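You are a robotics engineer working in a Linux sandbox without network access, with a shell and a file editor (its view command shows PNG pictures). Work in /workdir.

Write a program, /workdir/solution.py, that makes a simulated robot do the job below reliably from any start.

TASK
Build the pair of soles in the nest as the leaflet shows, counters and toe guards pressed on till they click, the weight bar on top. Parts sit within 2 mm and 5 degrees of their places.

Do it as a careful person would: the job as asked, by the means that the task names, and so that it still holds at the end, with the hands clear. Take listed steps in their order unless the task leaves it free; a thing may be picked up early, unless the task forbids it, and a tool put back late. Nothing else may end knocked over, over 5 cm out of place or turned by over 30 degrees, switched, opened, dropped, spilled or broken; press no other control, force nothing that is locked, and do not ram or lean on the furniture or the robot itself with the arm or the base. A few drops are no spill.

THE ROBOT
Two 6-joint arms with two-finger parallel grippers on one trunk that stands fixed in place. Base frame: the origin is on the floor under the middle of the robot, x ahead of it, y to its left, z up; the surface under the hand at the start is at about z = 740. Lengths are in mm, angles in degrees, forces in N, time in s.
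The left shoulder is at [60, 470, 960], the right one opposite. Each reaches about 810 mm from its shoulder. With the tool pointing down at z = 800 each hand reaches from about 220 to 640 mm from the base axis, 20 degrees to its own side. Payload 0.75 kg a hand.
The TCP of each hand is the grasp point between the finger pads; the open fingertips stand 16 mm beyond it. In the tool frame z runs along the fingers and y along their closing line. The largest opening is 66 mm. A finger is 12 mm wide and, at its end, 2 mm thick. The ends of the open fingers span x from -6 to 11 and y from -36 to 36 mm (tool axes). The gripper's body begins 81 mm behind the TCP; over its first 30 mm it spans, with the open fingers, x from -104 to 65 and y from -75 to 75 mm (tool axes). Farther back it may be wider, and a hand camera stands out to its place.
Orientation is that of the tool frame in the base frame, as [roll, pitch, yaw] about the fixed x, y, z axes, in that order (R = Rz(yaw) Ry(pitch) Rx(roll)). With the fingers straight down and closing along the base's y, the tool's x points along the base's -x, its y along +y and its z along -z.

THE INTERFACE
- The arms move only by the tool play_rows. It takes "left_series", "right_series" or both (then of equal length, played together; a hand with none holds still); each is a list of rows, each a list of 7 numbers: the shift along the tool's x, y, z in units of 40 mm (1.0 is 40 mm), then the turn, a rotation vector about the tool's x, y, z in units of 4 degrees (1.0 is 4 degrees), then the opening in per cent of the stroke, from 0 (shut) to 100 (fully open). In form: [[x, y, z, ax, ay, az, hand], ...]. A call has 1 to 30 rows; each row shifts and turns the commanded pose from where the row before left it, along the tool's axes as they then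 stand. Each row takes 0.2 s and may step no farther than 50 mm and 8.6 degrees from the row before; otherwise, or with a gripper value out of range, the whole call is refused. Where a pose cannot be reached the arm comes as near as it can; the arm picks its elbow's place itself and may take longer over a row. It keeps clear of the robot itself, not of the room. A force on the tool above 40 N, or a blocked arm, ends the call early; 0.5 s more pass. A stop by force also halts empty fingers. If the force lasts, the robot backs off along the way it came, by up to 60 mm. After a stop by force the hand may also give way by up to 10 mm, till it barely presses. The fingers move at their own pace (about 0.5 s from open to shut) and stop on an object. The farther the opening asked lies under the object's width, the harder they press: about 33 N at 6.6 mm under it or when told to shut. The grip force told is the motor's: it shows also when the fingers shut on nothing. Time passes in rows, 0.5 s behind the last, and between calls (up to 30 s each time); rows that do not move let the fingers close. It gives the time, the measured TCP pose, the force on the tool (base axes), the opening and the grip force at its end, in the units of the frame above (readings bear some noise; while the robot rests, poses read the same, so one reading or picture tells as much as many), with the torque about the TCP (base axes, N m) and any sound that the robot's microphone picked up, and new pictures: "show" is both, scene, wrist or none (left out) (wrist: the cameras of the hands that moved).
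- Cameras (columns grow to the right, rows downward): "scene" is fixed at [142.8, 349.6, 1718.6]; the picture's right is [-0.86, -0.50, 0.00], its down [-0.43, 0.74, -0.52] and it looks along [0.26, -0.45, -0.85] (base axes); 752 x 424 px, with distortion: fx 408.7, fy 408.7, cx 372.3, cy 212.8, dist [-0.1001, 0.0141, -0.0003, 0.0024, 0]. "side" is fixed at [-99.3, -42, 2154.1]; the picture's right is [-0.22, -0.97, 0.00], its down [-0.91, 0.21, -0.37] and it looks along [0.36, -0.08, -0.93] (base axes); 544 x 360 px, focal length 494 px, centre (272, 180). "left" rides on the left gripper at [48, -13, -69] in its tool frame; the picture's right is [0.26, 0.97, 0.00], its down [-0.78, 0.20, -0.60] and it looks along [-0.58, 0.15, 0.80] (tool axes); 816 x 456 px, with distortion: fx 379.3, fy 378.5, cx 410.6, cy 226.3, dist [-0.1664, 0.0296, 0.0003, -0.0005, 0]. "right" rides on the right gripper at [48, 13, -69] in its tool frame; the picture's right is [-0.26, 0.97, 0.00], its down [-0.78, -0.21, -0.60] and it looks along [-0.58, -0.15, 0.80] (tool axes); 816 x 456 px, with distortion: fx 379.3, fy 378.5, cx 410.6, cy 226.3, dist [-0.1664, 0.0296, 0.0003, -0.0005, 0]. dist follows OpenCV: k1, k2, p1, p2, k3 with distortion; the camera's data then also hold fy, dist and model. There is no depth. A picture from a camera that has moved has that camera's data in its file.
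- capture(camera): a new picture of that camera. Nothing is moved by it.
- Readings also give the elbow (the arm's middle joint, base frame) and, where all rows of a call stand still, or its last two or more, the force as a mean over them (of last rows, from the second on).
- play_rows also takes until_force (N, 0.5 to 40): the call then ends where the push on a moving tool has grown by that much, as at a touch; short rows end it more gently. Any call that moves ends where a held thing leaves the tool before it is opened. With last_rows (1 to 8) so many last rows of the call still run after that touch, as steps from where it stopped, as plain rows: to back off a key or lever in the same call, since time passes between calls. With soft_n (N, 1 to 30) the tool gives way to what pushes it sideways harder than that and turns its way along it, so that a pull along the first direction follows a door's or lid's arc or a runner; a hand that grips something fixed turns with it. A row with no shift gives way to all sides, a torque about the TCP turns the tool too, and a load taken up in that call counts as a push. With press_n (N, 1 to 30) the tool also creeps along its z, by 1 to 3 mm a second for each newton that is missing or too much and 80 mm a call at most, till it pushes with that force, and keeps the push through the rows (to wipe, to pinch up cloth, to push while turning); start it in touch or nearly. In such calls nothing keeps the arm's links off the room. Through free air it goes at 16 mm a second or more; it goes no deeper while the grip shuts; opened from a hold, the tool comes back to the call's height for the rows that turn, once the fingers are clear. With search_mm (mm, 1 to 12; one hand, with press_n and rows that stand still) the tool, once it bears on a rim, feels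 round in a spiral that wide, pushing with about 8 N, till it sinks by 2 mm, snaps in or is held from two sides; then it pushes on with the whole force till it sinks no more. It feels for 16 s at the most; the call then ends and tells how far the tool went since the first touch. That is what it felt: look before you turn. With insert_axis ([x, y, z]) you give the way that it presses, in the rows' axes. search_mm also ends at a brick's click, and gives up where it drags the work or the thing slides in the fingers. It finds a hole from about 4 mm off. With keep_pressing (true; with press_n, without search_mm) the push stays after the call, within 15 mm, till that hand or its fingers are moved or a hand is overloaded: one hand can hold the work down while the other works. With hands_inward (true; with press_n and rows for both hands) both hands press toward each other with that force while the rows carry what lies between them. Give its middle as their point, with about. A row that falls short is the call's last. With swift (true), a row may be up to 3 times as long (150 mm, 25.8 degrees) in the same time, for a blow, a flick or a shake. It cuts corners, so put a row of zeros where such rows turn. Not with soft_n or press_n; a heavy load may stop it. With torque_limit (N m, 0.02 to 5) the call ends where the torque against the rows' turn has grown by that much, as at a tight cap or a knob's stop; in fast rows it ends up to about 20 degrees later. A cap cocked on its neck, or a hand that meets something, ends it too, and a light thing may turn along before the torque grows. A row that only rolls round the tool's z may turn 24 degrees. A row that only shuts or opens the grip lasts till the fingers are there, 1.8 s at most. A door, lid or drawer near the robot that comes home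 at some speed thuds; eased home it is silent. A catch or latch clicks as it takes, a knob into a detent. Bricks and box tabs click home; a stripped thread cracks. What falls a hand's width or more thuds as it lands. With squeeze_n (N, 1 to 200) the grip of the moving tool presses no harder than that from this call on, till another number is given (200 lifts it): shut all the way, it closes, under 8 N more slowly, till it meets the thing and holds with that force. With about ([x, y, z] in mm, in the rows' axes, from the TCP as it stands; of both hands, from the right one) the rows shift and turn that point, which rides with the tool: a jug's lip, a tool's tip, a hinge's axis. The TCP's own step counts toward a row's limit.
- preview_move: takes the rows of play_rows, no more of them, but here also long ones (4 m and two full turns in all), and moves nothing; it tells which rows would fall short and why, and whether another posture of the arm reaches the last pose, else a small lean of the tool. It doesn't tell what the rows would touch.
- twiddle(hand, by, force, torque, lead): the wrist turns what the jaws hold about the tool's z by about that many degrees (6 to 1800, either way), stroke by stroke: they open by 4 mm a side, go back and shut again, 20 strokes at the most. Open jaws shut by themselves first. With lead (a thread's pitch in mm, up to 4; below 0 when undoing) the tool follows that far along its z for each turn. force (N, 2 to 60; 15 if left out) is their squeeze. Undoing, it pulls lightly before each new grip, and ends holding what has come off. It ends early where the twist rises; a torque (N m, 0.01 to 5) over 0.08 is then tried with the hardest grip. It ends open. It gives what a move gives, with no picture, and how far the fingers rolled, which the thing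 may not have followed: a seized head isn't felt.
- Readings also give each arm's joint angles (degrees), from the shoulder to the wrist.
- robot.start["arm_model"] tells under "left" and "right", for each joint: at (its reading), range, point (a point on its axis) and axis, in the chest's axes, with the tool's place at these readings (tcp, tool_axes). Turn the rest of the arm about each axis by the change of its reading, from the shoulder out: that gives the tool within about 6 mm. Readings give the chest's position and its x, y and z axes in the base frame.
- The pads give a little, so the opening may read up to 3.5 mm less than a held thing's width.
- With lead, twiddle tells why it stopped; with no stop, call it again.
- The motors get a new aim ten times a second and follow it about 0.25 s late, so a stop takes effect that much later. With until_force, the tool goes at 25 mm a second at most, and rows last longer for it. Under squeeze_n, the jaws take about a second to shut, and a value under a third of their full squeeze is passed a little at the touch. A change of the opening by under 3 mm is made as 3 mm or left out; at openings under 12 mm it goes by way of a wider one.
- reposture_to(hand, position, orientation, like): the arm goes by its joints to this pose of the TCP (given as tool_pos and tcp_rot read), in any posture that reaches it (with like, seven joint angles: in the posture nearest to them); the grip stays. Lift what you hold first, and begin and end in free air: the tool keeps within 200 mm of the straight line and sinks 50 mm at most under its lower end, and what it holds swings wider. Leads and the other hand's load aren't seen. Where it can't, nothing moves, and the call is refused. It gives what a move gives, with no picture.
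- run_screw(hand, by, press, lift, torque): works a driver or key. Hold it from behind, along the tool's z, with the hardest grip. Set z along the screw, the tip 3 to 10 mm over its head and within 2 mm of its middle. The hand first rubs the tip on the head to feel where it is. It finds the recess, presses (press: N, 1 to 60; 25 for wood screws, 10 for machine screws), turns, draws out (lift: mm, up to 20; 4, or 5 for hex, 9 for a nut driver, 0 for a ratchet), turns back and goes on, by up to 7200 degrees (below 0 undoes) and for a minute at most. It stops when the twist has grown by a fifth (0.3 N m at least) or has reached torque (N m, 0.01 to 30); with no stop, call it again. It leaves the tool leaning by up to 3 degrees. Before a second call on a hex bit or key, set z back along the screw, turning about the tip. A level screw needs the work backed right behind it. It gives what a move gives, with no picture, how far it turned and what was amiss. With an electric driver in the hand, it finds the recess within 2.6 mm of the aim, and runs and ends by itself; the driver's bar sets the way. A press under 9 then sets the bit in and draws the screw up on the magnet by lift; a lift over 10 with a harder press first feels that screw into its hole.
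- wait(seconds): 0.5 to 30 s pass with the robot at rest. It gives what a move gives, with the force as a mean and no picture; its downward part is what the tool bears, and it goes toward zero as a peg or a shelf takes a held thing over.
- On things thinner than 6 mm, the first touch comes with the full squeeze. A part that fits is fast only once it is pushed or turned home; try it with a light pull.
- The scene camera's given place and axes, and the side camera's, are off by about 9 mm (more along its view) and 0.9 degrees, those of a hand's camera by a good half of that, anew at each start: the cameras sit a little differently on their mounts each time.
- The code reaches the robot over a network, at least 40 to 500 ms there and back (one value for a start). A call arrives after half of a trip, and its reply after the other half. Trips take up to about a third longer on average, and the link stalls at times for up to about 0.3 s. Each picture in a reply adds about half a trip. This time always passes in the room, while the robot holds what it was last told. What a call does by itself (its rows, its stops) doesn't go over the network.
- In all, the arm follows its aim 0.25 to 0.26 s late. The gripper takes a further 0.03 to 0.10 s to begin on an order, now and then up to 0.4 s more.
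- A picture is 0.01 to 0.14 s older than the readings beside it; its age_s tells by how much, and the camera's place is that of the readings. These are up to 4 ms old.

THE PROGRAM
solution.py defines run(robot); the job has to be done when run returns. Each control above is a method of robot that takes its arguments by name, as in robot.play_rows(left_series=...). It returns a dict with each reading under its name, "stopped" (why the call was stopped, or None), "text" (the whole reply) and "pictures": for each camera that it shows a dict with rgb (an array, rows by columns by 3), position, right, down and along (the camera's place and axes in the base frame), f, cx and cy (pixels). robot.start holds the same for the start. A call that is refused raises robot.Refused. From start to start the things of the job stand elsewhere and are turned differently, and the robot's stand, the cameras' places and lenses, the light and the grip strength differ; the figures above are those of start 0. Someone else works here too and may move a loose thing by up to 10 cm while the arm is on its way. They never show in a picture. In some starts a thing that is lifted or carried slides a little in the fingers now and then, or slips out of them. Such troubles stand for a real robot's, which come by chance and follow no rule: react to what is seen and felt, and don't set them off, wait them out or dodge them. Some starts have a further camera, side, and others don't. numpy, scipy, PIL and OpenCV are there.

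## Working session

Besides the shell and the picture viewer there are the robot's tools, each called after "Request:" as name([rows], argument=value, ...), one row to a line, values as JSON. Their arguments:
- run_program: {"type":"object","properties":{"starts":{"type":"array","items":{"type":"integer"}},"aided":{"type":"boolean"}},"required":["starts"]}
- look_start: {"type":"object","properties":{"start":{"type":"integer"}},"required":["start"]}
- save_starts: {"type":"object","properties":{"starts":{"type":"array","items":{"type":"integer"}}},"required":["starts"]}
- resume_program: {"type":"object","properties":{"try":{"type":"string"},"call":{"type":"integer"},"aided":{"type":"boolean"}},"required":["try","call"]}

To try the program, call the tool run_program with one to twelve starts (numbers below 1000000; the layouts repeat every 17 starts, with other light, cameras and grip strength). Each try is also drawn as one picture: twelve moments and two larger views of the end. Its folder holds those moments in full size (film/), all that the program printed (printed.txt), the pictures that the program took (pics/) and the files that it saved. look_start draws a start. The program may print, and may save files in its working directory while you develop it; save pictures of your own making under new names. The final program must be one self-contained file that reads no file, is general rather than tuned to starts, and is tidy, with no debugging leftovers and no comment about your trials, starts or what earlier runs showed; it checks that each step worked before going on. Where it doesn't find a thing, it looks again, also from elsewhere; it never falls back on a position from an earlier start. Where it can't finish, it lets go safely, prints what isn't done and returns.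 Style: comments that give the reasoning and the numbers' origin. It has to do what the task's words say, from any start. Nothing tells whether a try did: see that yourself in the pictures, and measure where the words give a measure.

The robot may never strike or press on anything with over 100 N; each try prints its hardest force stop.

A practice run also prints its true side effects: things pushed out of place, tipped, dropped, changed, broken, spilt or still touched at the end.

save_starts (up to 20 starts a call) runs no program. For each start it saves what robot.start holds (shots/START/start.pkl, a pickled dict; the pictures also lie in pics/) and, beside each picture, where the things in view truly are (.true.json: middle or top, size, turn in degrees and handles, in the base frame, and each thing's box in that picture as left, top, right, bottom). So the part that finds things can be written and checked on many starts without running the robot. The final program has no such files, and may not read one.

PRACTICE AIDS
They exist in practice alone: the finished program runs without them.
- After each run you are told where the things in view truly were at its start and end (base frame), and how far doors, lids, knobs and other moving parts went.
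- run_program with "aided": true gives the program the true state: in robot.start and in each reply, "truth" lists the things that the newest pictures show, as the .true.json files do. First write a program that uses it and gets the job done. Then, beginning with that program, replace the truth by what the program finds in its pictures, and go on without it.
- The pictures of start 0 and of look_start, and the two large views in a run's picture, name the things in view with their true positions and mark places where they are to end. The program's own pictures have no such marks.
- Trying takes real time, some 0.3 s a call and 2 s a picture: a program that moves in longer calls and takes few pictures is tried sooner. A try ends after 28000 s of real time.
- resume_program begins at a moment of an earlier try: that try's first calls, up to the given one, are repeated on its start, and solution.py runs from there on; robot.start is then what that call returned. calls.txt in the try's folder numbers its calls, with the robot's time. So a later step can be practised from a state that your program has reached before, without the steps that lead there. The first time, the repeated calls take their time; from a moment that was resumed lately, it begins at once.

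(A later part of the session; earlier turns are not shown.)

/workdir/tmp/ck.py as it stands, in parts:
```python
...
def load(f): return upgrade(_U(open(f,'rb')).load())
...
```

```bash
cd /workdir; grep -v -E "servo|dip |view|held" runs/033_start24/out.txt | cut -c1-150
```

```text
restoring ['/workdir/runs/031_start24/ck/0354_866.4.pkl', '/workdir/runs/032_start24/ck/0354_866.4.pkl'] /workdir/runs/033_start24
 358   878   hunt left toe guard 3 [644.08 216.86 739.68] 90
 358   878  carry left toe guard [644.08 216.86 739.68] left [380. 240. 740.] 45.0
 363   891  grip 7.4 3.4 28.7 [ 0.49 -0.02  4.48] 6.3
 375   915   hunt left toe guard 3 [372.72 249.03 740.99] 90
 375   915  carry left toe guard [372.72 249.03 740.99] left [380. 240. 740.] 45.0
 380   933  grip 7.0 3.4 29.2 [ 1.17 -0.65  1.05] 3.3
 389   955   hunt left toe guard 3 [383.71 247.32 739.91] 0
 389   955 toe guard left [383.71 247.32 739.91] cost 4.78 left -28.0
 393   965  grip 3.5 3.4 28.6 [ 1.38 -0.77  0.07] 1.2
 404   986   down [2.85 2.77] 1.8 [ 2.02 -1.66  2.14 -0.81  0.5   0.37]
 409   992    press 0 14 [ 3.  -1.3 14.7] [468.85   6.14 788.25] [ 0.79 -0.17 -0.47] False
 410   993    press 0 18 [-6.   6.7 17.5] [468.99   6.33 787.39] [ 1.02 -0.17 -0.39] False
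   ## heard: snap
 411   994    press 1.5 22 [-9.6 11.1 22.7] [467.56   6.76 787.22] [-0.08  0.85  0.02] True
 412   995   let go [2.61 0.63] [ 2.18 -0.51  0.29  0.6  -0.13  0.54]
 416  1006   after (141, 162) [1.33 0.29] [ 0.58  0.69  0.14 -0.01 -0.42  0.95] [456.06  -8.73 757.99]
 416  1006 RESULT toe guard left True
 416  1006 TOPPLE right toe guard -90 3.51
 422  1043  grip 2.7 3.4 29.3 [-1.61 -2.58 -1.18] 0.5
 434  1070   hunt right toe guard 3 [ 413.46 -243.44  741.1 ] 90
 434  1070 TOPPLED right toe guard 90 [ 413.46 -243.44  741.1 ]
 434  1070 TOPPLE right toe guard -100 6.13
 439  1096  grip 8.6 3.4 28.7 [1.   0.39 0.55] 3.9
 447  1120   hunt right toe guard 3 [ 416.25 -251.87  739.84] 200
 447  1120 TOPPLED right toe guard 200 [ 416.25 -251.87  739.84]
 447  1120  carry right toe guard [ 416.25 -251.87  739.84] right [ 400. -280.  740.] -90.0
 452  1138  grip 3.1 3.4 29.2 [ 0.88 -0.59  0.72] 0.8
 465  1164   hunt right toe guard 3 [ 401.79 -271.51  740.69] 90
 465  1164  carry right toe guard [ 401.79 -271.51  740.69] right [ 400. -280.  740.] 135.0
 469  1179  grip 2.7 3.4 28.8 [ 1.68  0.6  -0.39] 2.3
 478  1204   hunt right toe guard 3 [ 405.03 -278.96  740.1 ] 0
 478  1204 toe guard right [ 405.03 -278.96  740.1 ] cost 1.27 right 10.0
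 483  1217  grip 3.5 3.4 29.2 [-0.31  1.32  0.5 ] 0.0
 496  1242   down [0.55 1.11] 0.9 [ 0.27  0.4   0.9  -0.25  0.18  0.19]
 498  1244    press 0 14 [-4.6 -4.3 11.2] [ 472.94 -113.78  786.83] [ 0.98 -0.28  0.15] False
 499  1245    press 0 18 [ 0.  -0.2 15.4] [ 473.05 -113.77  786.64] [ 1.07 -0.27  0.25] False
   ## heard: snap
 500  1246    press 1.5 22 [ 8.   6.1 21.6] [ 473.16 -113.95  785.63] [ 0.18 -0.18 -0.01] True
 501  1247   let go [ 0.74 -1.2 ] [ 0.57  0.25 -1.45 -0.39 -0.61  0.22]
 505  1257   after (142, 165) [0.92 0.06] [-0.26 -0.88 -0.67  0.67  1.33  0.02] [ 455.56 -108.52  757.27]
 505  1257 RESULT toe guard right True
 505  1257 TOPPLE left heel counter 90 14.69
 513  1295  grip 3.1 3.4 28.7 [ 0.45 -0.04  0.15] 0.4
 522  1318   hunt left heel counter 3 [503.52 152.84 740.31] 90
 522  1318 TOPPLED left heel counter 90 [503.52 152.84 740.31]
 522  1318 TOPPLE left heel counter -100 inf
 522  1318  carry left heel counter [503.52 152.84 740.31] left [400. 260. 740.] 45.0
 526  1353  grip 2.7 3.4 28.8 [-0.67 -0.95  0.65] 0.2
 535  1376   hunt left heel counter 3 [398.74 255.29 739.87] 0
 535  1376 TOPPLE left heel counter 100 3.89
 540  1410  grip 3.1 3.4 28.6 [ 0.73 -0.23  0.53] 1.2
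 548  1432   hunt left heel counter 3 [379.07 258.76 740.54] 90
 548  1432 TOPPLED left heel counter 90 [379.07 258.76 740.54]
 548  1432  carry left heel counter [379.07 258.76 740.54] left [380. 260. 740.] 45.0
 554  1453  grip 2.7 3.4 29.0 [-0.49  0.25 -2.27] 0.2
 562  1474   hunt left heel counter 3 [379.23 254.3  739.91] 0
 562  1474 heel counter left [379.23 254.3  739.91] cost 0.87 left 0.0
 566  1487  grip 3.1 3.4 28.9 [-0.09  0.48  0.38] 0.4
 579  1511   down [0.91 1.33] -0.1 [ 0.22  0.79  1.25  0.11 -0.14  0.14]
 585  1519    press 0 14 [-0.4 -0.2 13.5] [277.53  -6.82 792.19] [ 0.89  0.14 -0.  ] False
 586  1520    press 0 18 [ 1.3 -4.2 17. ] [277.22  -6.62 791.78] [0.9  0.04 0.1 ] False
 587  1521    press 1.5 22 [-5.2  9.4 19.7] [277.64  -6.61 791.84] [-0.38 -0.12  0.2 ] False
   ## heard: snap
 588  1522    press 3 26 [-5.   7.7 23.6] [278.27  -6.22 791.74] [-1.86 -0.3   0.21] True
 589  1523   let go [ 0.31 -0.13] [-0.19  0.21 -1.54  0.34  2.63  0.02]
 593  1533   after (157, 177) [ 0.4  -0.12] [ 0.39  0.   -0.26 -0.08 -0.2  -0.02] [306.19  -7.95 757.59]
 593  1533 RESULT heel counter left True
 593  1533 TOPPLE right heel counter 90 3.13
 601  1573  grip 3.1 3.4 28.7 [-0.17  0.33 -1.04] 1.9
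 609  1596   hunt right heel counter 3 [ 478.47 -288.42  740.39] 90
 609  1596 TOPPLED right heel counter 90 [ 478.47 -288.42  740.39]
 609  1596  carry right heel counter [ 478.47 -288.42  740.39] right [ 420. -320.  740.] -45.0
 614  1612  grip 2.7 3.4 29.2 [0.14 0.05 0.77] 1.0
 622  1634   hunt right heel counter 3 [ 418.93 -311.72  739.9 ] 0
 622  1634 heel counter right [ 418.93 -311.72  739.9 ] cost 0.85 right 0.0
 629  1654  grip 3.1 3.4 29.0 [-0.03  0.05 -0.23] 0.6
 643  1679   down [0.29 1.18] 0.8 [-0.21 -0.03  1.07  0.06 -0.15  0.16]
 649  1686    press 0 14 [-1.4 -0.4 17.2] [ 277.05 -105.3   791.57] [ 0.98 -0.03  0.  ] False
 650  1688    press 0 18 [ 1.1  2.4 19.3] [ 276.96 -105.3   791.37] [ 0.98 -0.02  0.01] False
 651  1689    press 1.5 22 [-4.4 -8.2 21.1] [ 277.11 -105.36  791.43] [-0.11 -0.08 -0.  ] False
   ## heard: snap
 652  1690    press 3 26 [-6.  -9.7 23.9] [ 277.49 -105.38  791.31] [-1.85  0.28 -0.12] True
 653  1691   let go [ 1.92 -0.38] [-1.42  0.83 -1.8  -0.19  2.68  0.37]
 657  1700   after (130, 169) [0.53 0.09] [ 0.02  0.13 -0.17 -0.45 -0.1  -0.73] [ 305.2  -109.87  757.72]
 657  1700 RESULT heel counter right True
cpu 163.627476096 sim 1700.2
```

```bash
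cd /workdir; cat tmp/w1.py; python tmp/w1.py 2>&1 | tail -60
```

```text
import glob,re
for f in sorted(glob.glob('/workdir/runs/031_start*/out.txt')):
    cur=None
    for l in open(f):
        l=re.sub(' +',' ',l)
        m=re.search(r'(toe guard|heel counter) (left|right) \[.* (left|right) (-?[\d.]+)',l)
        if m: cur=dict(n=m.group(1)[:3]+m.group(2)[0],arm=m.group(3)[0],p=m.group(4),held=[]);continue
        if not cur: continue
        if ' grip ' in l: cur['g']=l.split()[3]
        m=re.search(r'held \((\d+), (\d+)\) \[(.*?)\] ([\d.]+)',l)
        if m: cur['held'].append((int(m.group(1)),int(m.group(2)),[float(x) for x in m.group(3).split()],m.group(4)))
        m=re.search(r' down \[.*?\].*\[(.*?)\]',l)
        if m: cur['down']=m.group(1).split()
        m=re.search(r'after \(.*?\) \[.*?\] \[(.*?)\]',l)
        if m and cur['held']:
            a=m.group(1).split();h=cur['held']
            print(f[-10:-8],cur['n'],cur['arm'],cur['p'],'grip',cur['g'],'op',h[-1][3],'first',h[0][2][3:],'sup %.2f'%(h[-2][0]/h[-2][1]),h[-2][1],'down y,yaw',cur['down'][1],cur['down'][5],'END y,yaw',a[1],a[5]);cur=None
18 toel r -28.0 grip 4.2 op 4.2 first [0.02, 2.27, 5.83] sup 0.77 35 down y,yaw 0.66 0.06 END y,yaw -0.18 -4.2
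18 toer r 0.0 grip 3.4 op 3.4 first [0.08, -0.3, 1.72] sup 0.91 23 down y,yaw 0.15 0.11 END y,yaw 0.19 1.02
18 heel l 10.0 grip 3.4 op 3.4 first [-0.07, -0.46, -0.53] sup 0.98 45 down y,yaw -1.03 0.27 END y,yaw -0.52 -0.58
18 heer r -10.0 grip 3.4 op 3.4 first [-1.29, -0.53, -0.41] sup 0.81 48 down y,yaw 0.91 0.22 END y,yaw 0.59 1.46
22 toel r -28.0 grip 3.8 op 3.6 first [-0.24, 0.63, 4.89] sup 0.80 46 down y,yaw 1.11 -0.68 END y,yaw 0.25 -2.43
22 toer r 10.0 grip 3.4 op 3.4 first [-0.15, 0.24, -0.06] sup 0.80 54 down y,yaw 0.54 0.39 END y,yaw 0.27 -0.07
22 heel l -20.0 grip 3.4 op 3.4 first [0.53, -0.08, 2.15] sup 0.96 49 down y,yaw -0.69 -0.09 END y,yaw -0.26 -0.08
22 heer r 0.0 grip 3.4 op 3.4 first [0.25, 0.23, -1.44] sup 0.83 47 down y,yaw 0.9 0.63 END y,yaw 0.5 0.16
23 toel l -20.0 grip 3.2 op 3.2 first [0.83, -0.63, -0.88] sup 0.87 23 down y,yaw -0.09 0.21 END y,yaw -0.67 -1.08
23 toer r 28.0 grip 4.2 op 4.2 first [-0.16, 1.49, -2.14] sup 0.81 32 down y,yaw -0.07 -1.16 END y,yaw 0.19 0.83
23 heel l 0.0 grip 3.5 op 3.5 first [-0.29, -0.03, -0.32] sup 0.77 44 down y,yaw -0.28 -0.62 END y,yaw 0.45 0.46
23 heer r -10.0 grip 3.5 op 3.5 first [0.58, -0.75, -1.26] sup 1.00 39 down y,yaw 0.99 0.13 END y,yaw 0.25 -0.54
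25 toel l -28.0 grip 3.2 op 3.2 first [0.43, 1.33, 0.09] sup 1.00 33 down y,yaw 0.22 -0.34 END y,yaw -0.47 0.33
25 toer r 0.0 grip 3.2 op 3.2 first [-0.9, 0.36, 0.55] sup 0.81 36 down y,yaw 0.62 -0.5 END y,yaw -0.51 -0.23
25 heel l 0.0 grip 3.4 op 3.4 first [0.01, -0.09, 0.7] sup 0.75 40 down y,yaw 0.08 -0.34 END y,yaw -0.51 0.11
25 heer r 20.0 grip 3.6 op 3.6 first [-0.83, -1.42, 3.28] sup 0.79 39 down y,yaw 0.39 0.33 END y,yaw -0.41 1.63
28 toel l -20.0 grip 3.1 op 3.1 first [0.8, 0.12, 0.39] sup 0.97 34 down y,yaw -0.89 -0.02 END y,yaw 0.96 0.11
28 toer r -10.0 grip 3.4 op 3.4 first [0.65, 0.97, -2.71] sup 0.98 45 down y,yaw 1.01 -0.17 END y,yaw 0.62 -0.97
28 heel l -10.0 grip 3.4 op 3.4 first [0.75, 0.37, 1.36] sup 0.72 43 down y,yaw -1.81 -0.19 END y,yaw 0.4 -1.16
28 heer r 0.0 grip 3.4 op 3.4 first [-0.02, -0.12, 0.23] sup 1.00 39 down y,yaw 0.35 0.37 END y,yaw 0.36 0.4
30 toel r -35.0 grip 3.9 op 3.6 first [-1.87, 3.38, 0.11] sup 0.86 21 down y,yaw 0.09 -0.53 END y,yaw -0.29 -0.54
30 toer r 0.0 grip 3.3 op 3.3 first [-0.92, 1.04, 1.31] sup 1.00 17 down y,yaw 1.42 0.38 END y,yaw -0.04 -0.36
30 heel l 0.0 grip 3.3 op 3.3 first [0.02, 0.16, 1.37] sup 0.77 43 down y,yaw -0.88 0.41 END y,yaw 0.78 -0.19
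30 heer r 0.0 grip 3.6 op 3.3 first [-0.31, -0.8, 1.36] sup 0.97 35 down y,yaw -0.64 0.58 END y,yaw -0.26 0.19
32 toel r -20.0 grip 3.5 op 3.5 first [0.33, 0.36, 3.13] sup 0.90 21 down y,yaw 1.47 1.13 END y,yaw 0.37 2.16
32 toer r -20.0 grip 3.1 op 3.1 first [-0.28, 0.13, 2.05] sup 0.87 30 down y,yaw -0.17 0.41 END y,yaw 0.14 -0.07
32 heel l 10.0 grip 3.5 op 3.1 first [-0.48, -2.08, -4.24] sup 0.97 38 down y,yaw 0.33 0. END y,yaw -0.01 0.29
32 heer r 0.0 grip 3.1 op 3.1 first [0.72, 0.11, 1.57] sup 1.00 35 down y,yaw 0.31 -0.08 END y,yaw -0.35 -0.3
33 toel l -28.0 grip 3.3 op 3.3 first [2.07, 0.34, 0.08] sup 0.80 44 down y,yaw -0.48 -0.31 END y,yaw -0.64 0.81
33 toer l 28.0 grip 4.4 op 4.2 first [-0.31, -0.15, 0.01] sup 0.82 49 down y,yaw 0.32 -1.2 END y,yaw -0.94 -1.77
33 heel l -28.0 grip 3.5 op 3.5 first [0.64, -1.01, -2.62] sup 0.93 56 down y,yaw -0.89 -0.16 END y,yaw -0.51 -0.4
33 heer r 0.0 grip 3.7 op 3.7 first [-0.94, 0.07, 2.62] sup 1.00 49 down y,yaw 2.06 0.39 END y,yaw 0.16 0.99
34 toel r -28.0 grip 3.6 op 3.5 first [-0.79, 2.22, 0.62] sup 0.95 37 down y,yaw -0.24 -0.23 END y,yaw 0.29 -0.62
34 toer r -20.0 grip 3.3 op 3.3 first [-0.58, 1.62, 1.62] sup 0.83 36 down y,yaw -0.28 0.17 END y,yaw 0.49 0.15
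34 heel r 0.0 grip 3.7 op 3.6 first [-0.48, -0.03, -1.58] sup 0.90 61 down y,yaw -0.13 0.03 END y,yaw -0.03 -0.18
34 heer r -35.0 grip 3.4 op 3.3 first [0.03, -2.89, -0.24] sup 0.76 34 down y,yaw 0.6 -0.56 END y,yaw 0.09 -0.28
```

```bash
cd /workdir; for s in 18 22 32; do awk '/toe guard left \[/{p=1} p{print} /RESULT toe guard left/{exit}' runs/031_start$s/out.txt | cut -c1-150; echo; done
```

```text
 381   882 toe guard left [525.29 -81.2  740.14] cost 4.75 right -28.0
 382   885  view (36, 38) [ 0.01 -0.23  0.02  0.01  0.   -0.38] [525.32 -81.43 740.16]
 383   887  view (33, 38) [-0.43 -0.58  0.02  0.01  0.01 -0.28] [524.93 -82.04 740.18]
 383   887    servo [ 0.75 -0.68] 1.05 -1.17 0.09
 385   890    dip -1.56 -0.6
 386   892  grip 4.2 3.4 29.9 [ 1.1   0.65 -0.86] 0.7
 388   896  held (28, 43) [-1.1  -0.52  0.05  0.02  2.27  5.83] 4.2 [-0.16 -0.03  0.07  0.02  0.03 -0.02]
 388   896    servo [3.38 3.3 ] 9.06 12.16 1.41
 389   898    servo [-2.22  1.12] 2.61 1.92 0.24
 390   900    servo [0.24 0.48] 0.58 0.42 0.62
 391   900  held (31, 41) [ 0.95  0.58 -0.45 -1.41 -0.42  1.82] 4.2 [-0.23  0.12  0.01  0.02  0.03 -0.03]
 391   900    servo [-0.95 -0.62] 2.16 -0.97 2.46
 392   902    servo [ 0.58 -0.23] 1.24 -1.13 2.33
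 393   903    servo [0.07 0.86] 1.05 -1.81 2.39
 394   904    servo [-0.33  0.28] 0.65 -1.06 1.81
 395   904  held (32, 43) [ 0.04  0.13 -0.36 -0.23 -0.11  0.04] 4.2 [-0.29  0.11  0.13  0.04  0.07 -0.01]
 395   904    servo [-0.61 -0.12] 0.95 -1.69 2.15
 396   906    servo [ 0.58 -0.27] 0.71 -2.0 2.19
 397   906  held (30, 40) [ 0.    0.02 -0.31 -0.26 -0.26 -0.08] 4.2 [-0.27  0.03  0.01  0.07  0.03  0.02]
 397   906    servo [ 0.4  -0.37] 0.71 -2.45 2.5
 398   908    servo [0.19 0.11] 0.23 1.14 0.32
 399   908  held (27, 35) [ 0.12  0.11 -0.34 -0.28  0.28  0.04] 4.2 [ 0.08 -0.03  0.02  0.03  0.02 -0.01]
 399   908    servo [0.04 0.2 ] 0.25 0.72 0.14
 400   910    dip 1.61 0.8
 401   911    dip 0.41 2.2
 402   913  held (21, 33) [-0.31  0.01 -0.16  0.15  0.5  -0.21] 4.2 [-0.7   0.14  0.41 -0.04  0.01  0.05]
 402   913   down [0.68 1.33] 1.9 [0.03 0.66 1.   0.3  0.43 0.06]
 403   914    dip 0.58 3.0
 404   915    press 0 14 [ 7.1  7.8 10.2] [416.09 -74.03 787.2 ] [-0.8  -0.5   0.68] False
 405   916    press 0 18 [ 3.7  3.5 13.6] [416.07 -74.19 786.81] [-0.76 -0.41  0.76] False
 406   917    press 1.5 22 [ 5.1  5.3 19.9] [416.3  -73.78 786.28] [ 0.35 -0.06 -0.08] False
   ## heard: snap
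 407   918    press 3 26 [ 7.8  6.9 21.1] [415.99 -73.33 786.05] [ 1.61  0.36 -0.79] True
 408   919   let go [ 1.55 -1.46] [ 0.79  0.25 -2.43 -1.42 -1.8  -0.99]
 409   921   opened [ 0.39 -0.27  0.56]
 412   930   after (177, 193) [2.96 0.51] [ 0.03 -0.18  0.06  0.84 -0.57 -4.2 ] [402.8  -54.17 757.97]
 412   930 RESULT toe guard left True

 313   750 toe guard left [528.94 -28.42 739.96] cost 7.68 right -28.0
 314   753  view (40, 42) [ 0.01  0.27  0.01  0.01  0.   -0.26] [528.95 -28.15 739.97]
 315   755  view (39, 39) [ 0.11 -0.33  0.   -0.    0.   -0.21] [529.06 -28.48 739.98]
 315   755    servo [ 0.46 -0.67] 0.84 -3.23 0.06
 316   758    servo [1.22 0.  ] 1.23 -1.42 0.06
 318   760  grip 3.8 3.4 33.3 [ 0.84 -0.32  0.21] 0.1
 320   765  held (34, 45) [-0.37 -0.16 -0.04 -0.24  0.63  4.89] 3.6 [ 0.14  0.02  0.03  0.01  0.01 -0.03]
 320   765    servo [2.56 5.19] 9.04 13.53 0.17
 321   767    servo [-1.16  1.71] 2.09 1.18 0.45
 322   768    servo [ 0.55 -0.39] 0.75 2.12 0.63
 323   770    servo [0.25 0.69] 0.78 1.08 0.12
 324   772    servo [ 0.69 -0.2 ] 1.04 1.18 0.57
 325   773    servo [ 0.08 -0.09] 0.19 1.61 0.44
 326   773  held (37, 46) [ 0.06 -0.07 -0.2  -0.4   0.58  0.19] 3.6 [ 0.11 -0.    0.24  0.05 -0.04 -0.02]
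 326   773    servo [-0.17 -0.13] 0.25 1.4 0.2
 327   775    dip 1.3 -0.1
 328   776    dip 0.6 0.9
 329   777    dip 0.4 1.0
 330   778  held (33, 43) [ 0.01  0.22  0.12  0.41  0.36 -0.46] 3.6 [ 0.16 -0.32  0.22  0.05 -0.06  0.01]
 330   778   down [1.59 2.47] 0.7 [ 0.45  1.11  2.14  0.45  0.12 -0.68]
 331   780    dip 1.51 1.8
 332   781    dip 1.41 2.5
 333   782    dip 1.31 5.1
 334   783    dip 1.31 4.1
 335   785    dip 1.3 4.3
 336   786    press 0 14 [ 4.7  3.3 14.9] [417.32 -75.64 787.48] [-0.63 -0.3   0.29] False
 337   787    press 0 18 [-0.6 -0.5 17.2] [417.22 -75.75 787.47] [-0.73 -0.29  0.29] False
 338   788    press 1.5 22 [ 5.7  3.8 21.7] [417.06 -75.3  787.07] [ 0.35  0.12 -0.53] False
   ## heard: snap
 339   789    press 3 26 [ 6.   6.6 25.8] [416.9  -74.26 786.76] [ 1.67  0.41 -1.27] True
 340   790   let go [ 2.41 -0.62] [ 1.42  1.36 -1.55 -1.09 -2.02 -0.64]
 341   791   opened [ 0.26 -0.23  0.16]
 344   800   after (139, 162) [2.06 0.24] [ 0.23  0.25 -0.31 -0.37  1.35 -2.43] [402.75 -57.33 757.52]
 344   800 RESULT toe guard left True

 365   868 toe guard left [532.14  -7.73 740.01] cost inf None None
 365   868  carry left toe guard [532.14  -7.73 740.01] left [240.  80. 740.] 0.0
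 367   881  view (29, 38) [ 0.23 -0.58 -0.    0.   -0.   -1.14] [532.02  -7.12 740.01]
 368   884  view (30, 39) [ 0.07 -0.43 -0.01 -0.   -0.   -1.22] [532.03  -6.68 740.  ]
 368   884    servo [1.87 2.44] 3.17 -2.33 0.1
 369   886    servo [1.03 0.52] 1.16 2.7 0.01
 370   888    servo [-0.24 -0.27] 0.37 -3.42 0.06
 371   890    servo [-1.72  0.46] 1.78 0.22 0.05
 372   891    servo [ 1.08 -1.72] 2.04 -3.93 0.06
 373   893    servo [ 0.98 -1.18] 1.57 -3.63 0.1
 374   895    servo [ 0.26 -0.7 ] 0.75 -1.11 0.01
 376   899    dip 0.85 0.6
 377   900    dip 0.76 1.4
 378   901    dip -4.0 -0.7
 379   902  grip 3.5 3.4 33.1 [-1.43 -0.09 -3.59] 0.0
 384   914   opened [-0.01  0.06 -3.44]
 385   915 toe guard left [240.37  80.01 740.  ] cost 1.0 right -20.0
 387   925  view (43, 45) [-3.04  3.65  0.02  0.    0.    2.83] [237.33  83.67 740.02]
 388   928  view (30, 30) [ 0.14 -0.12 -0.05 -0.01 -0.   -1.66] [237.48  83.55 739.98]
 388   928    servo [-0.33  1.15] 1.45 -4.31 0.01
 389   930    servo [-1.03 -0.66] 1.23 -1.83 0.03
 391   933    dip -1.56 -0.4
 392   934  grip 3.5 3.4 33.8 [ 1.21 -1.38 -1.16] 0.5
 394   939  held (22, 22) [ 0.57 -1.13 -0.09  0.33  0.36  3.13] 3.5 [-0.2  -0.05  0.05  0.01 -0.03 -0.03]
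 394   939    servo [1.23 2.82] 5.21 16.3 1.44
 395   941    servo [2.55 1.99] 3.34 0.88 0.13
 396   942    servo [-0.16 -1.47] 1.66 1.83 1.04
 397   944    servo [-2.16 -1.37] 2.65 1.17 1.11
 398   945    servo [0.78 0.54] 0.99 1.69 0.41
 399   947    servo [ 0.38 -0.47] 0.62 1.74 0.7
 400   947  held (19, 21) [-0.1  -0.25  0.08 -0.15  0.18  0.18] 3.5 [ 0.11  0.08  0.13 -0.01  0.   -0.01]
 400   947    servo [0.63 0.07] 0.76 1.79 0.43
 401   949    servo [-0.05 -0.09] 0.1 1.53 0.38
 402   949  held (19, 21) [ 0.05  0.01  0.13  0.07 -0.26  0.29] 3.5 [ 0.01  0.04  0.08 -0.   -0.   -0.01]
 402   949    servo [-0.09 -0.18] 0.3 1.62 0.58
 403   950    dip 1.35 1.3
 404   952    dip -0.87 -0.1
 405   953  held (20, 20) [-0.05 -0.    0.17 -0.19  0.25  0.81] 3.5 [ 0.98 -0.05 -0.07 -0.02  0.12  0.36]
 405   953   down [1.87 1.64] 1.3 [-0.12  1.47  1.62  0.02  0.05  1.13]
 406   954    dip 1.14 2.1
 407   956    dip 1.46 2.7
 408   957    dip 1.05 4.4
 409   958    dip 0.96 5.1
 410   960    dip 1.04 5.7
 411   960    press 0 14 [-7.  -6.9 15.3] [419.37 -51.34 786.36] [-0.97  0.12  0.53] False
   ## heard: snap
 412   962    press 0 18 [ 5.8  4.1 22. ] [419.67 -51.56 785.35] [-0.93  0.21  0.34] True
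 413   963   let go [2.02 0.31] [1.14 1.03 0.11 0.22 0.17 1.06]
 414   964   opened [ 0.76  0.32 -1.63]
 417   973   after (145, 171) [1.9  1.14] [-0.49  0.37  0.03 -0.91  2.47  2.16] [400.62 -50.25 757.82]
 417   973 RESULT toe guard left True
```

```bash
cd /workdir; cat tmp/logger.py; cat tmp/ck.py; python - <<'EOF'
import cv2,numpy as np
ims=[cv2.imread(f'/workdir/runs/031_start18/o/{n:04d}.jpg') for n in (383,388,399,402,409,412)]
print([i.shape for i in ims])
h=max(i.shape[0] for i in ims);w=max(i.shape[1] for i in ims)
ims=[cv2.copyMakeBorder(i,0,h-i.shape[0],0,w-i.shape[1],0) for i in ims]
cv2.imwrite('/workdir/tmp/a.png',np.vstack([np.hstack(ims[k:k+2]) for k in (0,2,4)]))
EOF
```

```text
import sys,pickle,time,os,traceback,glob,types,io,json
np.set_printoptions(precision=2,suppress=True,linewidth=250)
cv2.setNumThreads(1)
G={}
class Logged:
    def __init__(s,robot):
        s.r=robot;s.start=robot.start;s.Refused=robot.Refused;s.log=[];s.n=0;s.t=robot.start['time_s']
    def __getattr__(s,name):
        if name.startswith('__') or name=='r': raise AttributeError(name)
        def f(**kw):
            d=getattr(s.r,name)(**kw);s.n+=1;s.t=d.get('time_s',s.t)
            s.log.append((name,kw,{k:(v if k!='pictures' else {c:s.n for c in v}) for k,v in d.items()}))
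            for l in d.get('text','').split('\n'):
                if 'sound' in l.lower() or 'heard' in l.lower(): print('   ##',l)
            if d.get('stopped'): print('   ## stopped',d['stopped'])
            return d
        return f
def overlay(W,pic,sc=1,text='',crop=None):
    im=cv2.resize((np.sqrt(np.clip(pic.image,0,255)/255)*255).astype('u1'),None,fx=sc,fy=sc,interpolation=cv2.INTER_CUBIC);cam=W.camera(pic);scene=[(t,cam@W.seen(pic,t)) for t in W.things];lab=pic.draw(cam,scene)
    big=cv2.resize(lab//2,None,fx=sc,fy=sc,interpolation=cv2.INTER_NEAREST)
    for k,t in enumerate(W.things):
        e=pic.edges(cam,scene,lab,k,3);seen=W.seen(pic,t)
        for u,m in zip(project(apply(seen,e.points)),e.misses(seen)): cv2.circle(im,tuple(np.rint((u+.5)*sc-.5).astype(int)),1,(0,255,0) if abs(m)<1 else (255,0,0),-1)
        if len(e.points)<.5*e.expected or not e.expected:
            cs,_=cv2.findContours((big==k+1).astype('u1'),cv2.RETR_LIST,cv2.CHAIN_APPROX_NONE);cv2.drawContours(im,cs,-1,(255,0,255),1)
    cv2.putText(im,text,(5,20),0,.6,(255,255,0),2)
    return im
def note(*a,picture=None):
    R=G['R'];print('%4d %5.0f'%(R.n,R.t),*[round(float(x),2) if isinstance(x,(float,np.floating)) else x for x in a])
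    if picture is not None:
        os.makedirs('o',exist_ok=True);cv2.imwrite('o/%04d.jpg'%R.n,overlay(G['job'].map,picture,1,'%d %s'%(R.n,a[0]))[...,::-1],[1,93])
class _P(pickle.Pickler):
    def persistent_id(s,o):
        if isinstance(o,Logged): return ('robot',)
        if isinstance(o,type) and globals().get(o.__name__) is o: return ('class',o.__name__)
        if isinstance(o,Shape): return next((('shape',k) for k,v in {**SHAPES,**FALLEN}.items() if v is o),None)
        if isinstance(o,dict) and 'rgb' in o: return ('none',)
class _U(pickle.Unpickler):
    def persistent_load(s,p):
        return {'robot':lambda:G.get('R'),'class':lambda:globals()[p[1]],'shape':lambda:{**SHAPES,**FALLEN}[p[1]],'none':lambda:None}[p[0]]()
def checkpoint(job):
    R=G['R'];os.makedirs('ck',exist_ok=True)
    with open('ck/%04d_%.1f.pkl'%(R.n,R.t),'wb') as f: _P(f).dump(job)
def upgrade(job):
    for a in job.arms.values(): a.__dict__.setdefault('barred',[]);a.__dict__.setdefault('wind',np.zeros(6))
    for t in job.parts+[job.nest]: t.__dict__.setdefault('tried',[]);t.__dict__.setdefault('clicked',False);t.__dict__.setdefault('tamped',False);t.__dict__.setdefault('roll',0);t.grasp and t.grasp.__dict__.setdefault('release',t.grasp.hand)
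    for a in job.arms.values(): a.force=np.array(a.reply.get(a.side+'_force',[0,0,0]))
    return job
def restore(R):
    if R.start['time_s']==0: return None
    st=os.getcwd().split('_start')[1].split('_')[0]
    fs=sorted(glob.glob('/workdir/runs/*_start%s*/ck/*_%.1f.pkl'%(st,R.start['time_s'])))
    print('restoring',fs,os.getcwd())
    R.n=int(os.path.basename(fs[-1]).split('_')[0]);job=_U(open(fs[-1],'rb')).load()
    for a in job.arms.values(): a.reply=dict(a.reply,pictures={})
    upgrade(job)
    return job
def run(robot):
    R=G['R']=Logged(robot);sys.stdout=open('out.txt','w',buffering=1);t0=time.process_time()
    try: main(R)
    except Exception: traceback.print_exc(file=sys.stdout);sys.stdout=sys.__stdout__;print(traceback.format_exc()[-600:])
    finally:
        print('cpu',time.process_time()-t0,'sim',R.t)
        pickle.dump(({k:v for k,v in robot.start.items() if k!='pictures'},R.log),open('log.pkl','wb'));sys.stdout=sys.__stdout__
exec(open('/workdir/tmp/dev.py').read());_ov=overlay;exec(open('/workdir/tmp/logger.py').read())
def load(f): return upgrade(_U(open(f,'rb')).load())
def pic_of(run,B,n,side=None):
    S,L=pickle.load(open(run+'/log.pkl','rb'));fs=[f for f in sorted(glob.glob(run+'/pics/*.png'),key=lambda f:(int(os.path.basename(f).split('_')[0]),f)) if '/000_' not in f]
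    ks=[(m,c) for m,(_,_,r) in enumerate(L,1) for c in sorted(r.get('pictures') or {})];fs=fs[len(fs)-len(ks):]
    (m,side),f=next(x for x in zip(ks,fs) if x[0][0]==n);a=B.arms[side]
    r=next(r for _,_,r in L[n-1::-1] if side+'_width' in r);a.read(dict(r,pictures={}))
    return Picture(a,cv2.imread(f)[...,::-1],a.joints,a.opening)[ WARN:0@0.014] global loadsave.cpp:275 findDecoder imread_('/workdir/runs/031_start18/o/0409.jpg'): can't open/read file: check file path/integrity
Traceback (most recent call last):
  File "<stdin>", line 3, in <module>
AttributeError: 'NoneType' object has no attribute 'shape'
```

View /workdir/tmp/a.png

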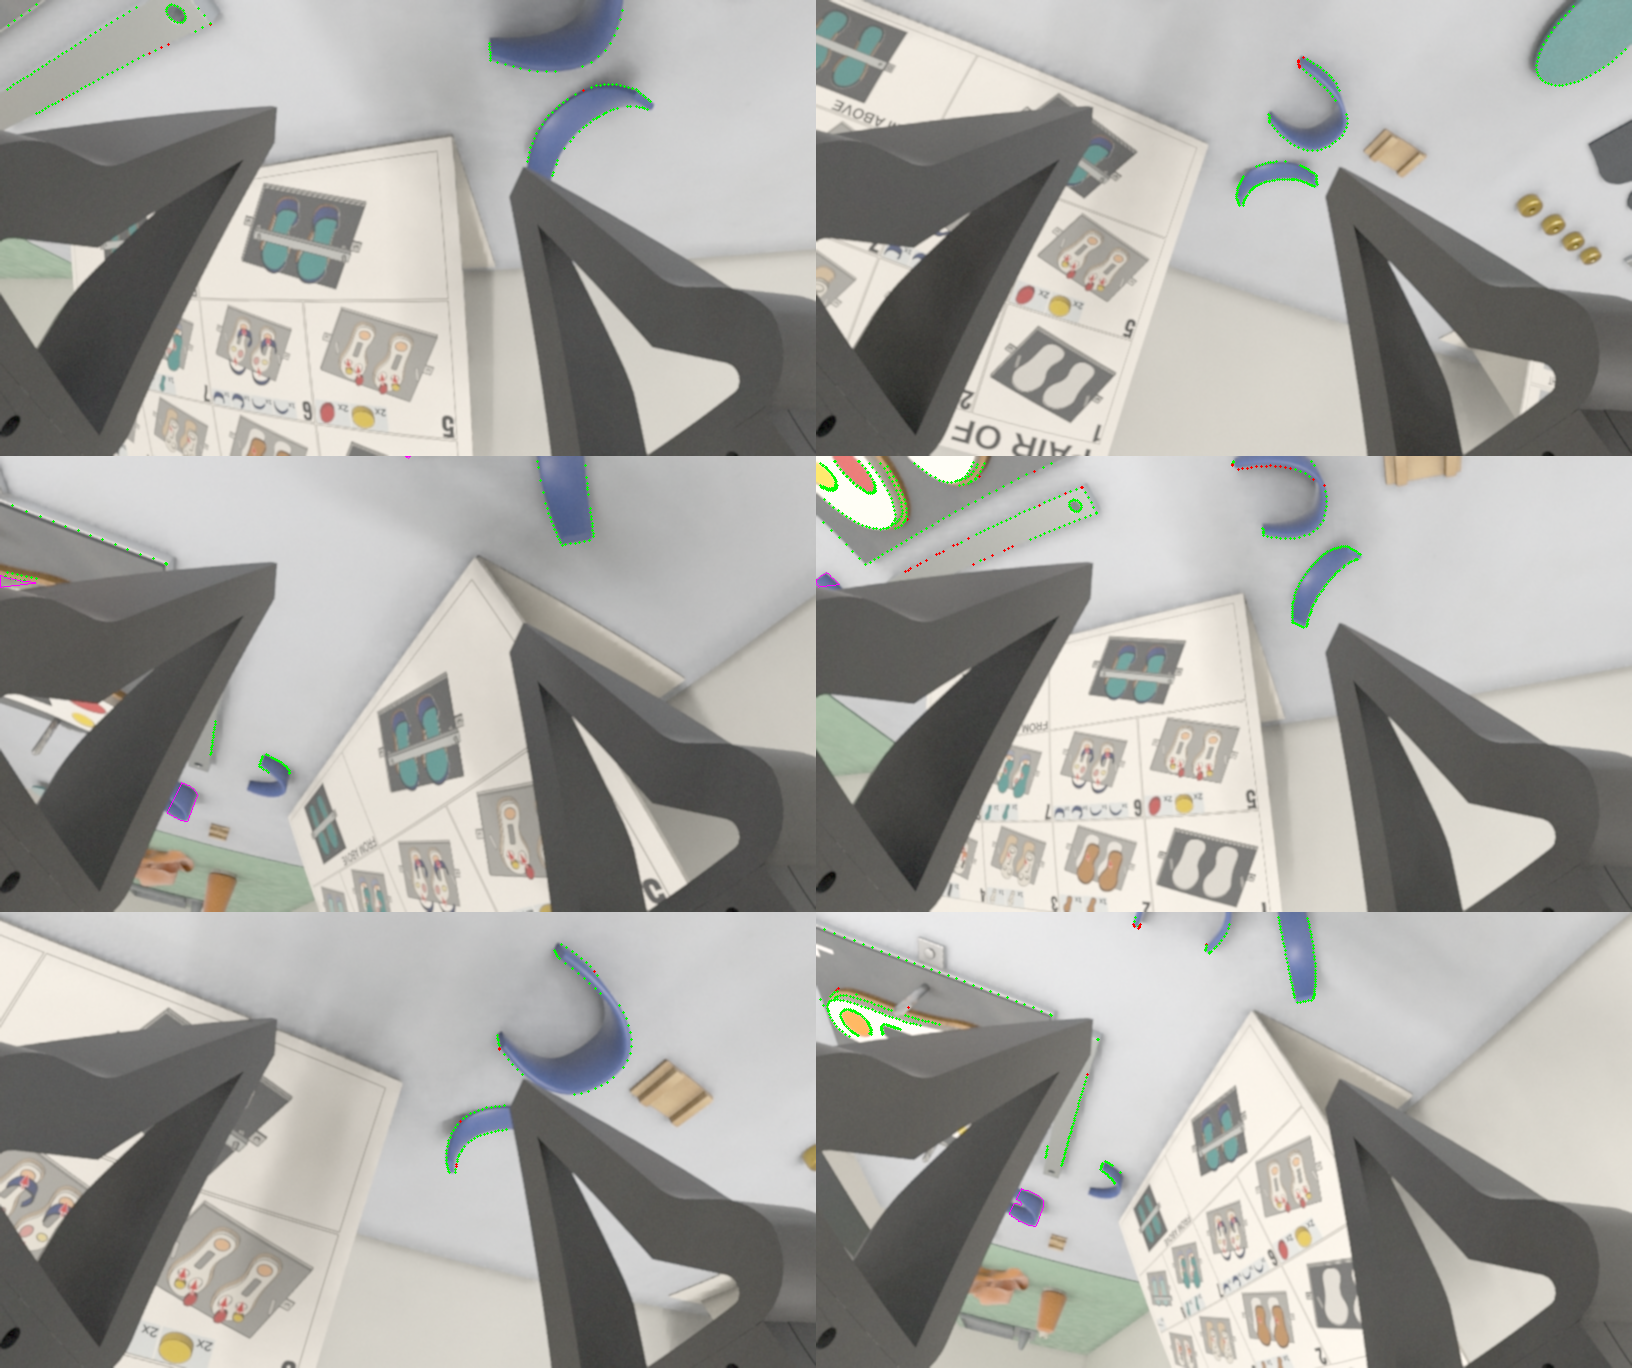

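```bash
cd /workdir; cat > tmp/m.py <<'EOF'
import cv2,numpy as np,sys
run=sys.argv[1];ns=[int(x) for x in sys.argv[2:]]
ims=[cv2.imread(f'/workdir/runs/{run}/o/{n:04d}.jpg') for n in ns]
ims=[i for i in ims if i is not None]
if len(ims)%2: ims.append(ims[0]*0)
cv2.imwrite('/workdir/tmp/a.png',np.vstack([np.hstack(ims[k:k+2]) for k in range(0,len(ims),2)]))
EOF
python tmp/m.py 031_start18 388 399 402 412
```

```text
(no output)
```

View /workdir/tmp/a.png

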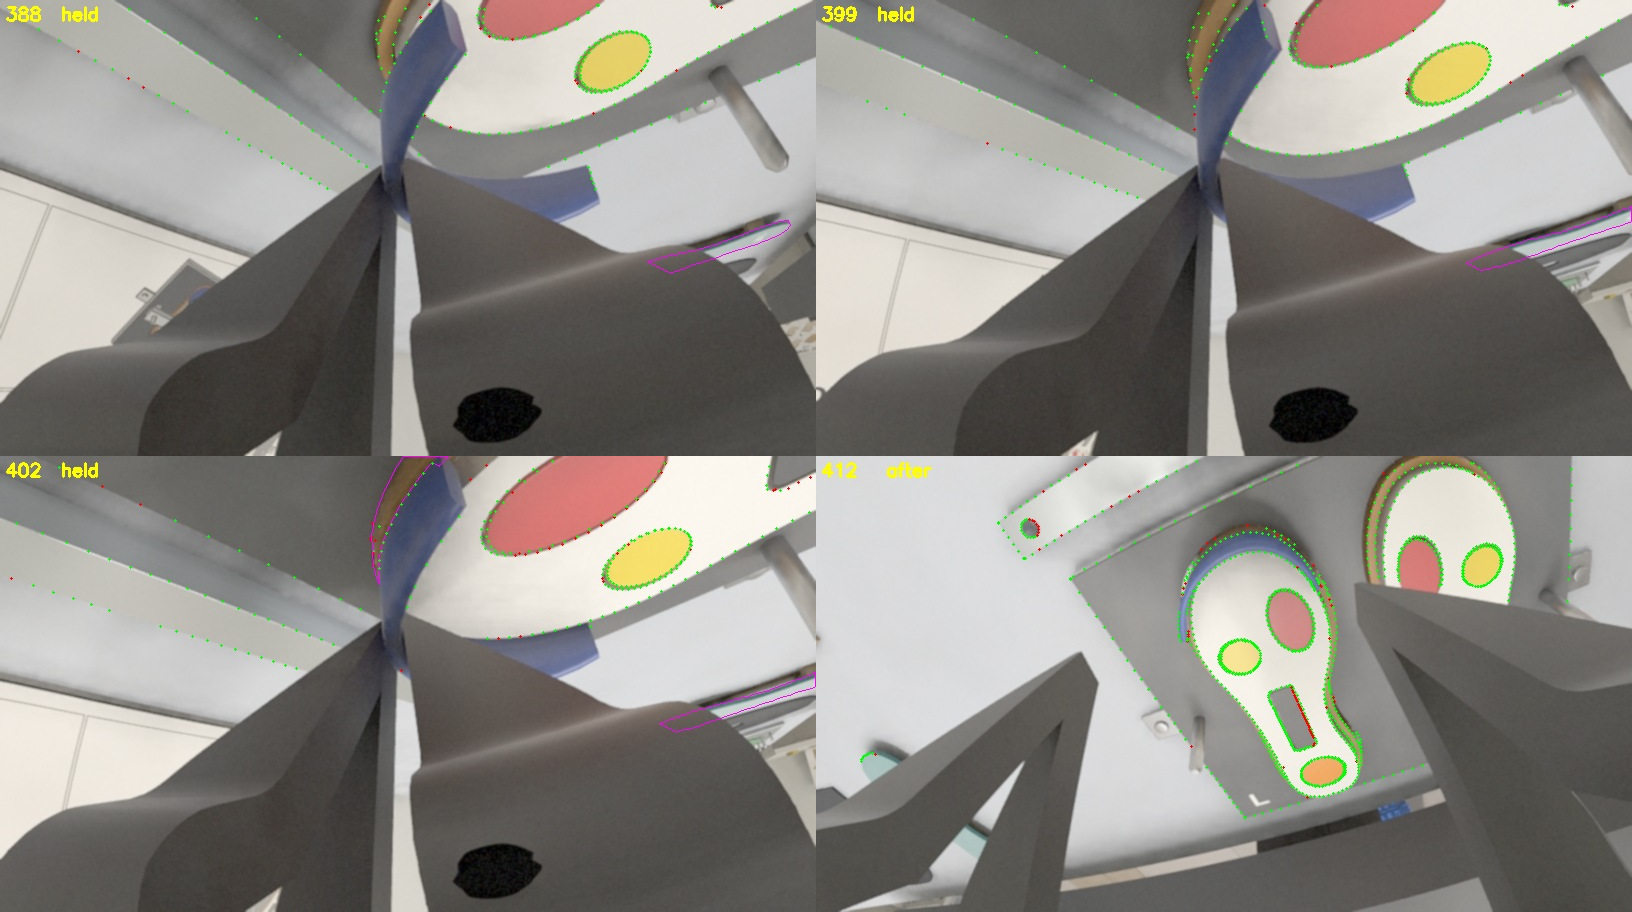

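```bash
cd /workdir; cat > solution.py <<'EOF'
import pickle,json
def run(robot):
    S,L=pickle.load(open('/workdir/runs/031_start18/log.pkl','rb'))
    def show(n,d):
        t=d.get('truth')
        if t is None: print(n,'no truth',list(d)[:30]);return
        items=t if isinstance(t,list) else t.get('things',t)
        print(n,'snap' in d.get('text',''),[ (x.get('name'),x.get('middle'),x.get('turn',x.get('turn_deg'))) if isinstance(x,dict) else x for x in items if 'left toe' in str(x) or 'left midsole' in str(x)])
    print(str(robot.start.get('truth'))[:600])
    show(402,robot.start)
    for n in range(403,413):
        name,kw,r=L[n-1]
        if name=='play_rows': kw=dict(kw,show='wrist')
        show(n,getattr(robot,name)(**kw))
EOF
```

```text
(no output)
```

Request:
resume_program(try="031_start18", call=402, aided=true)

```text
start 18: the program ran to its end; ended at 930 s after 10 calls; force stops 0; side effects: none; picture: runs/034_start18/film.png
truly, at the start (base frame, mm): left outsole middle [294.0, 102.0, 745.0], turned -85.0 degrees; left midsole middle [289.0, 203.0, 747.0], turned -89.0 degrees; heel cushion middle [285.0, 405.0, 744.0], turned 44.0 degrees; ball pad middle [405.0, 412.0, 744.0], turned 168.0 degrees; side pad middle [564.0, 300.0, 744.0], turned 109.0 degrees; shank middle [680.0, 179.0, 742.0], turned 97.0 degrees; left insole middle [307.0, 301.0, 752.0], turned -92.0 degrees; right outsole middle [341.0, -307.0, 745.0], turned -96.0 degrees; right midsole middle [283.0, -419.0, 747.0], turned -92.0 degrees; heel cushion middle [524.0, -215.0, 744.0], turned 38.0 degrees; ball pad middle [614.0, -384.0, 744.0], turned 32.0 degrees; side pad middle [438.0, -426.0, 744.0], turned -95.0 degrees; shank middle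 [504.0, -482.0, 744.0], turned -14.0 degrees; right insole middle [280.0, -525.0, 752.0], turned -89.0 degrees; weight bar middle [467.0, -85.0, 746.0], turned -90.0 degrees; left heel counter middle [499.0, 370.0, 757.0], turned 121.0 degrees
truly, at the end (base frame, mm): left outsole middle [320.0, -55.0, 753.0], turned -91.0 degrees; left midsole middle [320.0, -54.0, 759.0], turned -91.0 degrees; heel cushion middle [252.0, -54.0, 762.0], turned 76.0 degrees; ball pad middle [370.0, -71.0, 762.0], turned -91.0 degrees; side pad middle [361.0, -40.0, 762.0], turned 108.0 degrees; shank middle [306.0, -51.0, 764.0], turned 89.0 degrees; left insole middle [307.0, 301.0, 752.0], turned -92.0 degrees; right outsole middle [320.0, -155.0, 753.0], turned -89.0 degrees; right midsole middle [320.0, -156.0, 759.0], turned -90.0 degrees; heel cushion middle [251.0, -156.0, 762.0], turned 37.0 degrees; ball pad middle [369.0, -138.0, 762.0], turned 91.0 degrees; side pad middle [361.0, -171.0, 762.0], turned -96.0 degrees; shank middle [306.0, -159.0, 764.0], turned -88.0 degrees; right insole middle [280.0, -525.0, 752.0], turned -89.0 degrees; weight bar middle [467.0, -85.0, 746.0], turned -90.0 degrees; left heel counter middle [499.0, 370.0, 757.0], turned 121.0 degrees
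[{'name': 'left outsole', 'centre': [320.0, -55.0, 753.0], 'size': [78.0, 201.0, 10.0], 'yaw': -91.0, 'tilt': 0, 'foot_top_z': [748.0, 758.0]}, {'name': 'left midsole', 'centre': [320.0, -55.0, 759.0], 'size': [68.0, 191.0, 14.0], 'yaw': -91.0, 'tilt': 0, 'foot_top_z': [752.0, 766.0]}, {'name': 'heel cushion', 'centre': [252.0, -54.0, 762.0], 'size': [30.0, 30.0, 8.0], 'yaw': 76.0, 'tilt': 0, 'foot_top_z': [758.0, 766.0]}, {'name': 'ball pad', 'centre': [370.0, -72.0, 762.0], 'size': [21.0, 36.0, 8.0], 'yaw': -92.0, 'tilt': 0, 'foot_top_z': [758.0, 766.0]}, {'name': 'side pad', 'centre': [361.
402 False [('left midsole', None, None)]
403 False [('left midsole', None, None)]
404 False [('left midsole', None, None)]
405 False [('left midsole', None, None)]
406 False [('left midsole', None, None)]
407 True [('left midsole', None, None)]
408 False [('left midsole', None, None)]
409 False [('left midsole', None, None)]
410 False [('left midsole', None, None)]
411 False [('left midsole', None, None)]
412 False [('left midsole', None, None)]
```

```bash
cd /workdir; cat > solution.py <<'EOF'
import pickle,json
def run(robot):
    S,L=pickle.load(open('/workdir/runs/031_start18/log.pkl','rb'))
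    def show(n,d):
        t=d.get('truth') or []
        print(n,'snap' in d.get('text',''),len(t),[(x['name'],x['centre'],x['yaw'],x['tilt']) for x in t if 'toe' in x['name']])
    print([x['name'] for x in robot.start['truth']])
    show(402,robot.start)
    for n in range(403,413):
        name,kw,r=L[n-1]
        if name=='play_rows': kw=dict(kw,show='wrist')
        d=getattr(robot,name)(**kw);show(n,d)
    print([x['name'] for x in d['truth']])
EOF
```

```text
(no output)
```

Request:
resume_program(try="031_start18", call=402, aided=true)

```text
start 18: the program ran to its end; ended at 931 s after 10 calls; force stops 0; side effects: none; picture: runs/035_start18/film.png
truly, at the start (base frame, mm): left outsole middle [294.0, 102.0, 745.0], turned -85.0 degrees; left midsole middle [289.0, 203.0, 747.0], turned -89.0 degrees; heel cushion middle [285.0, 405.0, 744.0], turned 44.0 degrees; ball pad middle [405.0, 412.0, 744.0], turned 168.0 degrees; side pad middle [564.0, 300.0, 744.0], turned 109.0 degrees; shank middle [680.0, 179.0, 742.0], turned 97.0 degrees; left insole middle [307.0, 301.0, 752.0], turned -92.0 degrees; right outsole middle [341.0, -307.0, 745.0], turned -96.0 degrees; right midsole middle [283.0, -419.0, 747.0], turned -92.0 degrees; heel cushion middle [524.0, -215.0, 744.0], turned 38.0 degrees; ball pad middle [614.0, -384.0, 744.0], turned 32.0 degrees; side pad middle [438.0, -426.0, 744.0], turned -95.0 degrees; shank middle [504.0, -482.0, 744.0], turned -14.0 degrees; right insole middle [280.0, -525.0, 752.0], turned -89.0 degrees; weight bar middle [467.0, -85.0, 746.0], turned -90.0 degrees; left heel counter middle [499.0, 370.0, 757.0], turned 121.0 degrees
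truly, at the end (base frame, mm): left outsole middle [320.0, -55.0, 753.0], turned -91.0 degrees; left midsole middle [320.0, -55.0, 759.0], turned -90.0 degrees; heel cushion middle [252.0, -54.0, 762.0], turned 76.0 degrees; ball pad middle [370.0, -71.0, 762.0], turned -91.0 degrees; side pad middle [361.0, -40.0, 762.0], turned 107.0 degrees; shank middle [306.0, -51.0, 764.0], turned 89.0 degrees; left insole middle [307.0, 301.0, 752.0], turned -92.0 degrees; right outsole middle [320.0, -155.0, 753.0], turned -89.0 degrees; right midsole middle [320.0, -156.0, 759.0], turned -90.0 degrees; heel cushion middle [251.0, -156.0, 762.0], turned 37.0 degrees; ball pad middle [369.0, -138.0, 762.0], turned 91.0 degrees; side pad middle [361.0, -171.0, 762.0], turned -96.0 degrees; shank middle [306.0, -159.0, 764.0], turned -88.0 degrees; right insole middle [280.0, -525.0, 752.0], turned -89.0 degrees; weight bar middle [467.0, -85.0, 746.0], turned -90.0 degrees; left heel counter middle [499.0, 370.0, 757.0], turned 121.0 degrees
['left outsole', 'left midsole', 'heel cushion', 'ball pad', 'side pad', 'shank', 'left insole', 'right outsole', 'right midsole', 'heel cushion', 'ball pad', 'shank', 'right insole', 'weight bar', 'left heel counter', 'left toe guard']
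402 False 16 [('left toe guard', [400.0, -56.0, 772.0], -93.0, 4)]
403 False 16 [('left toe guard', [401.0, -56.0, 771.0], -93.0, 4)]
404 False 16 [('left toe guard', [400.0, -57.0, 771.0], -94.0, 4)]
405 False 16 [('left toe guard', [400.0, -57.0, 770.0], -94.0, 4)]
406 False 16 [('left toe guard', [401.0, -57.0, 770.0], -95.0, 3)]
407 True 16 [('left toe guard', [401.0, -56.0, 769.0], -95.0, 1)]
408 False 16 [('left toe guard', [401.0, -56.0, 769.0], -95.0, 1)]
409 False 16 [('left toe guard', [401.0, -55.0, 769.0], -95.0, 0)]
410 False 16 [('left toe guard', [401.0, -55.0, 769.0], -95.0, 0)]
411 False 16 [('left toe guard', [401.0, -55.0, 769.0], -95.0, 0)]
412 False 16 []
['left outsole', 'left midsole', 'heel cushion', 'ball pad', 'side pad', 'shank', 'left insole', 'right outsole', 'right midsole', 'heel cushion', 'ball pad', 'side pad', 'shank', 'right insole', 'weight bar', 'left heel counter']
```

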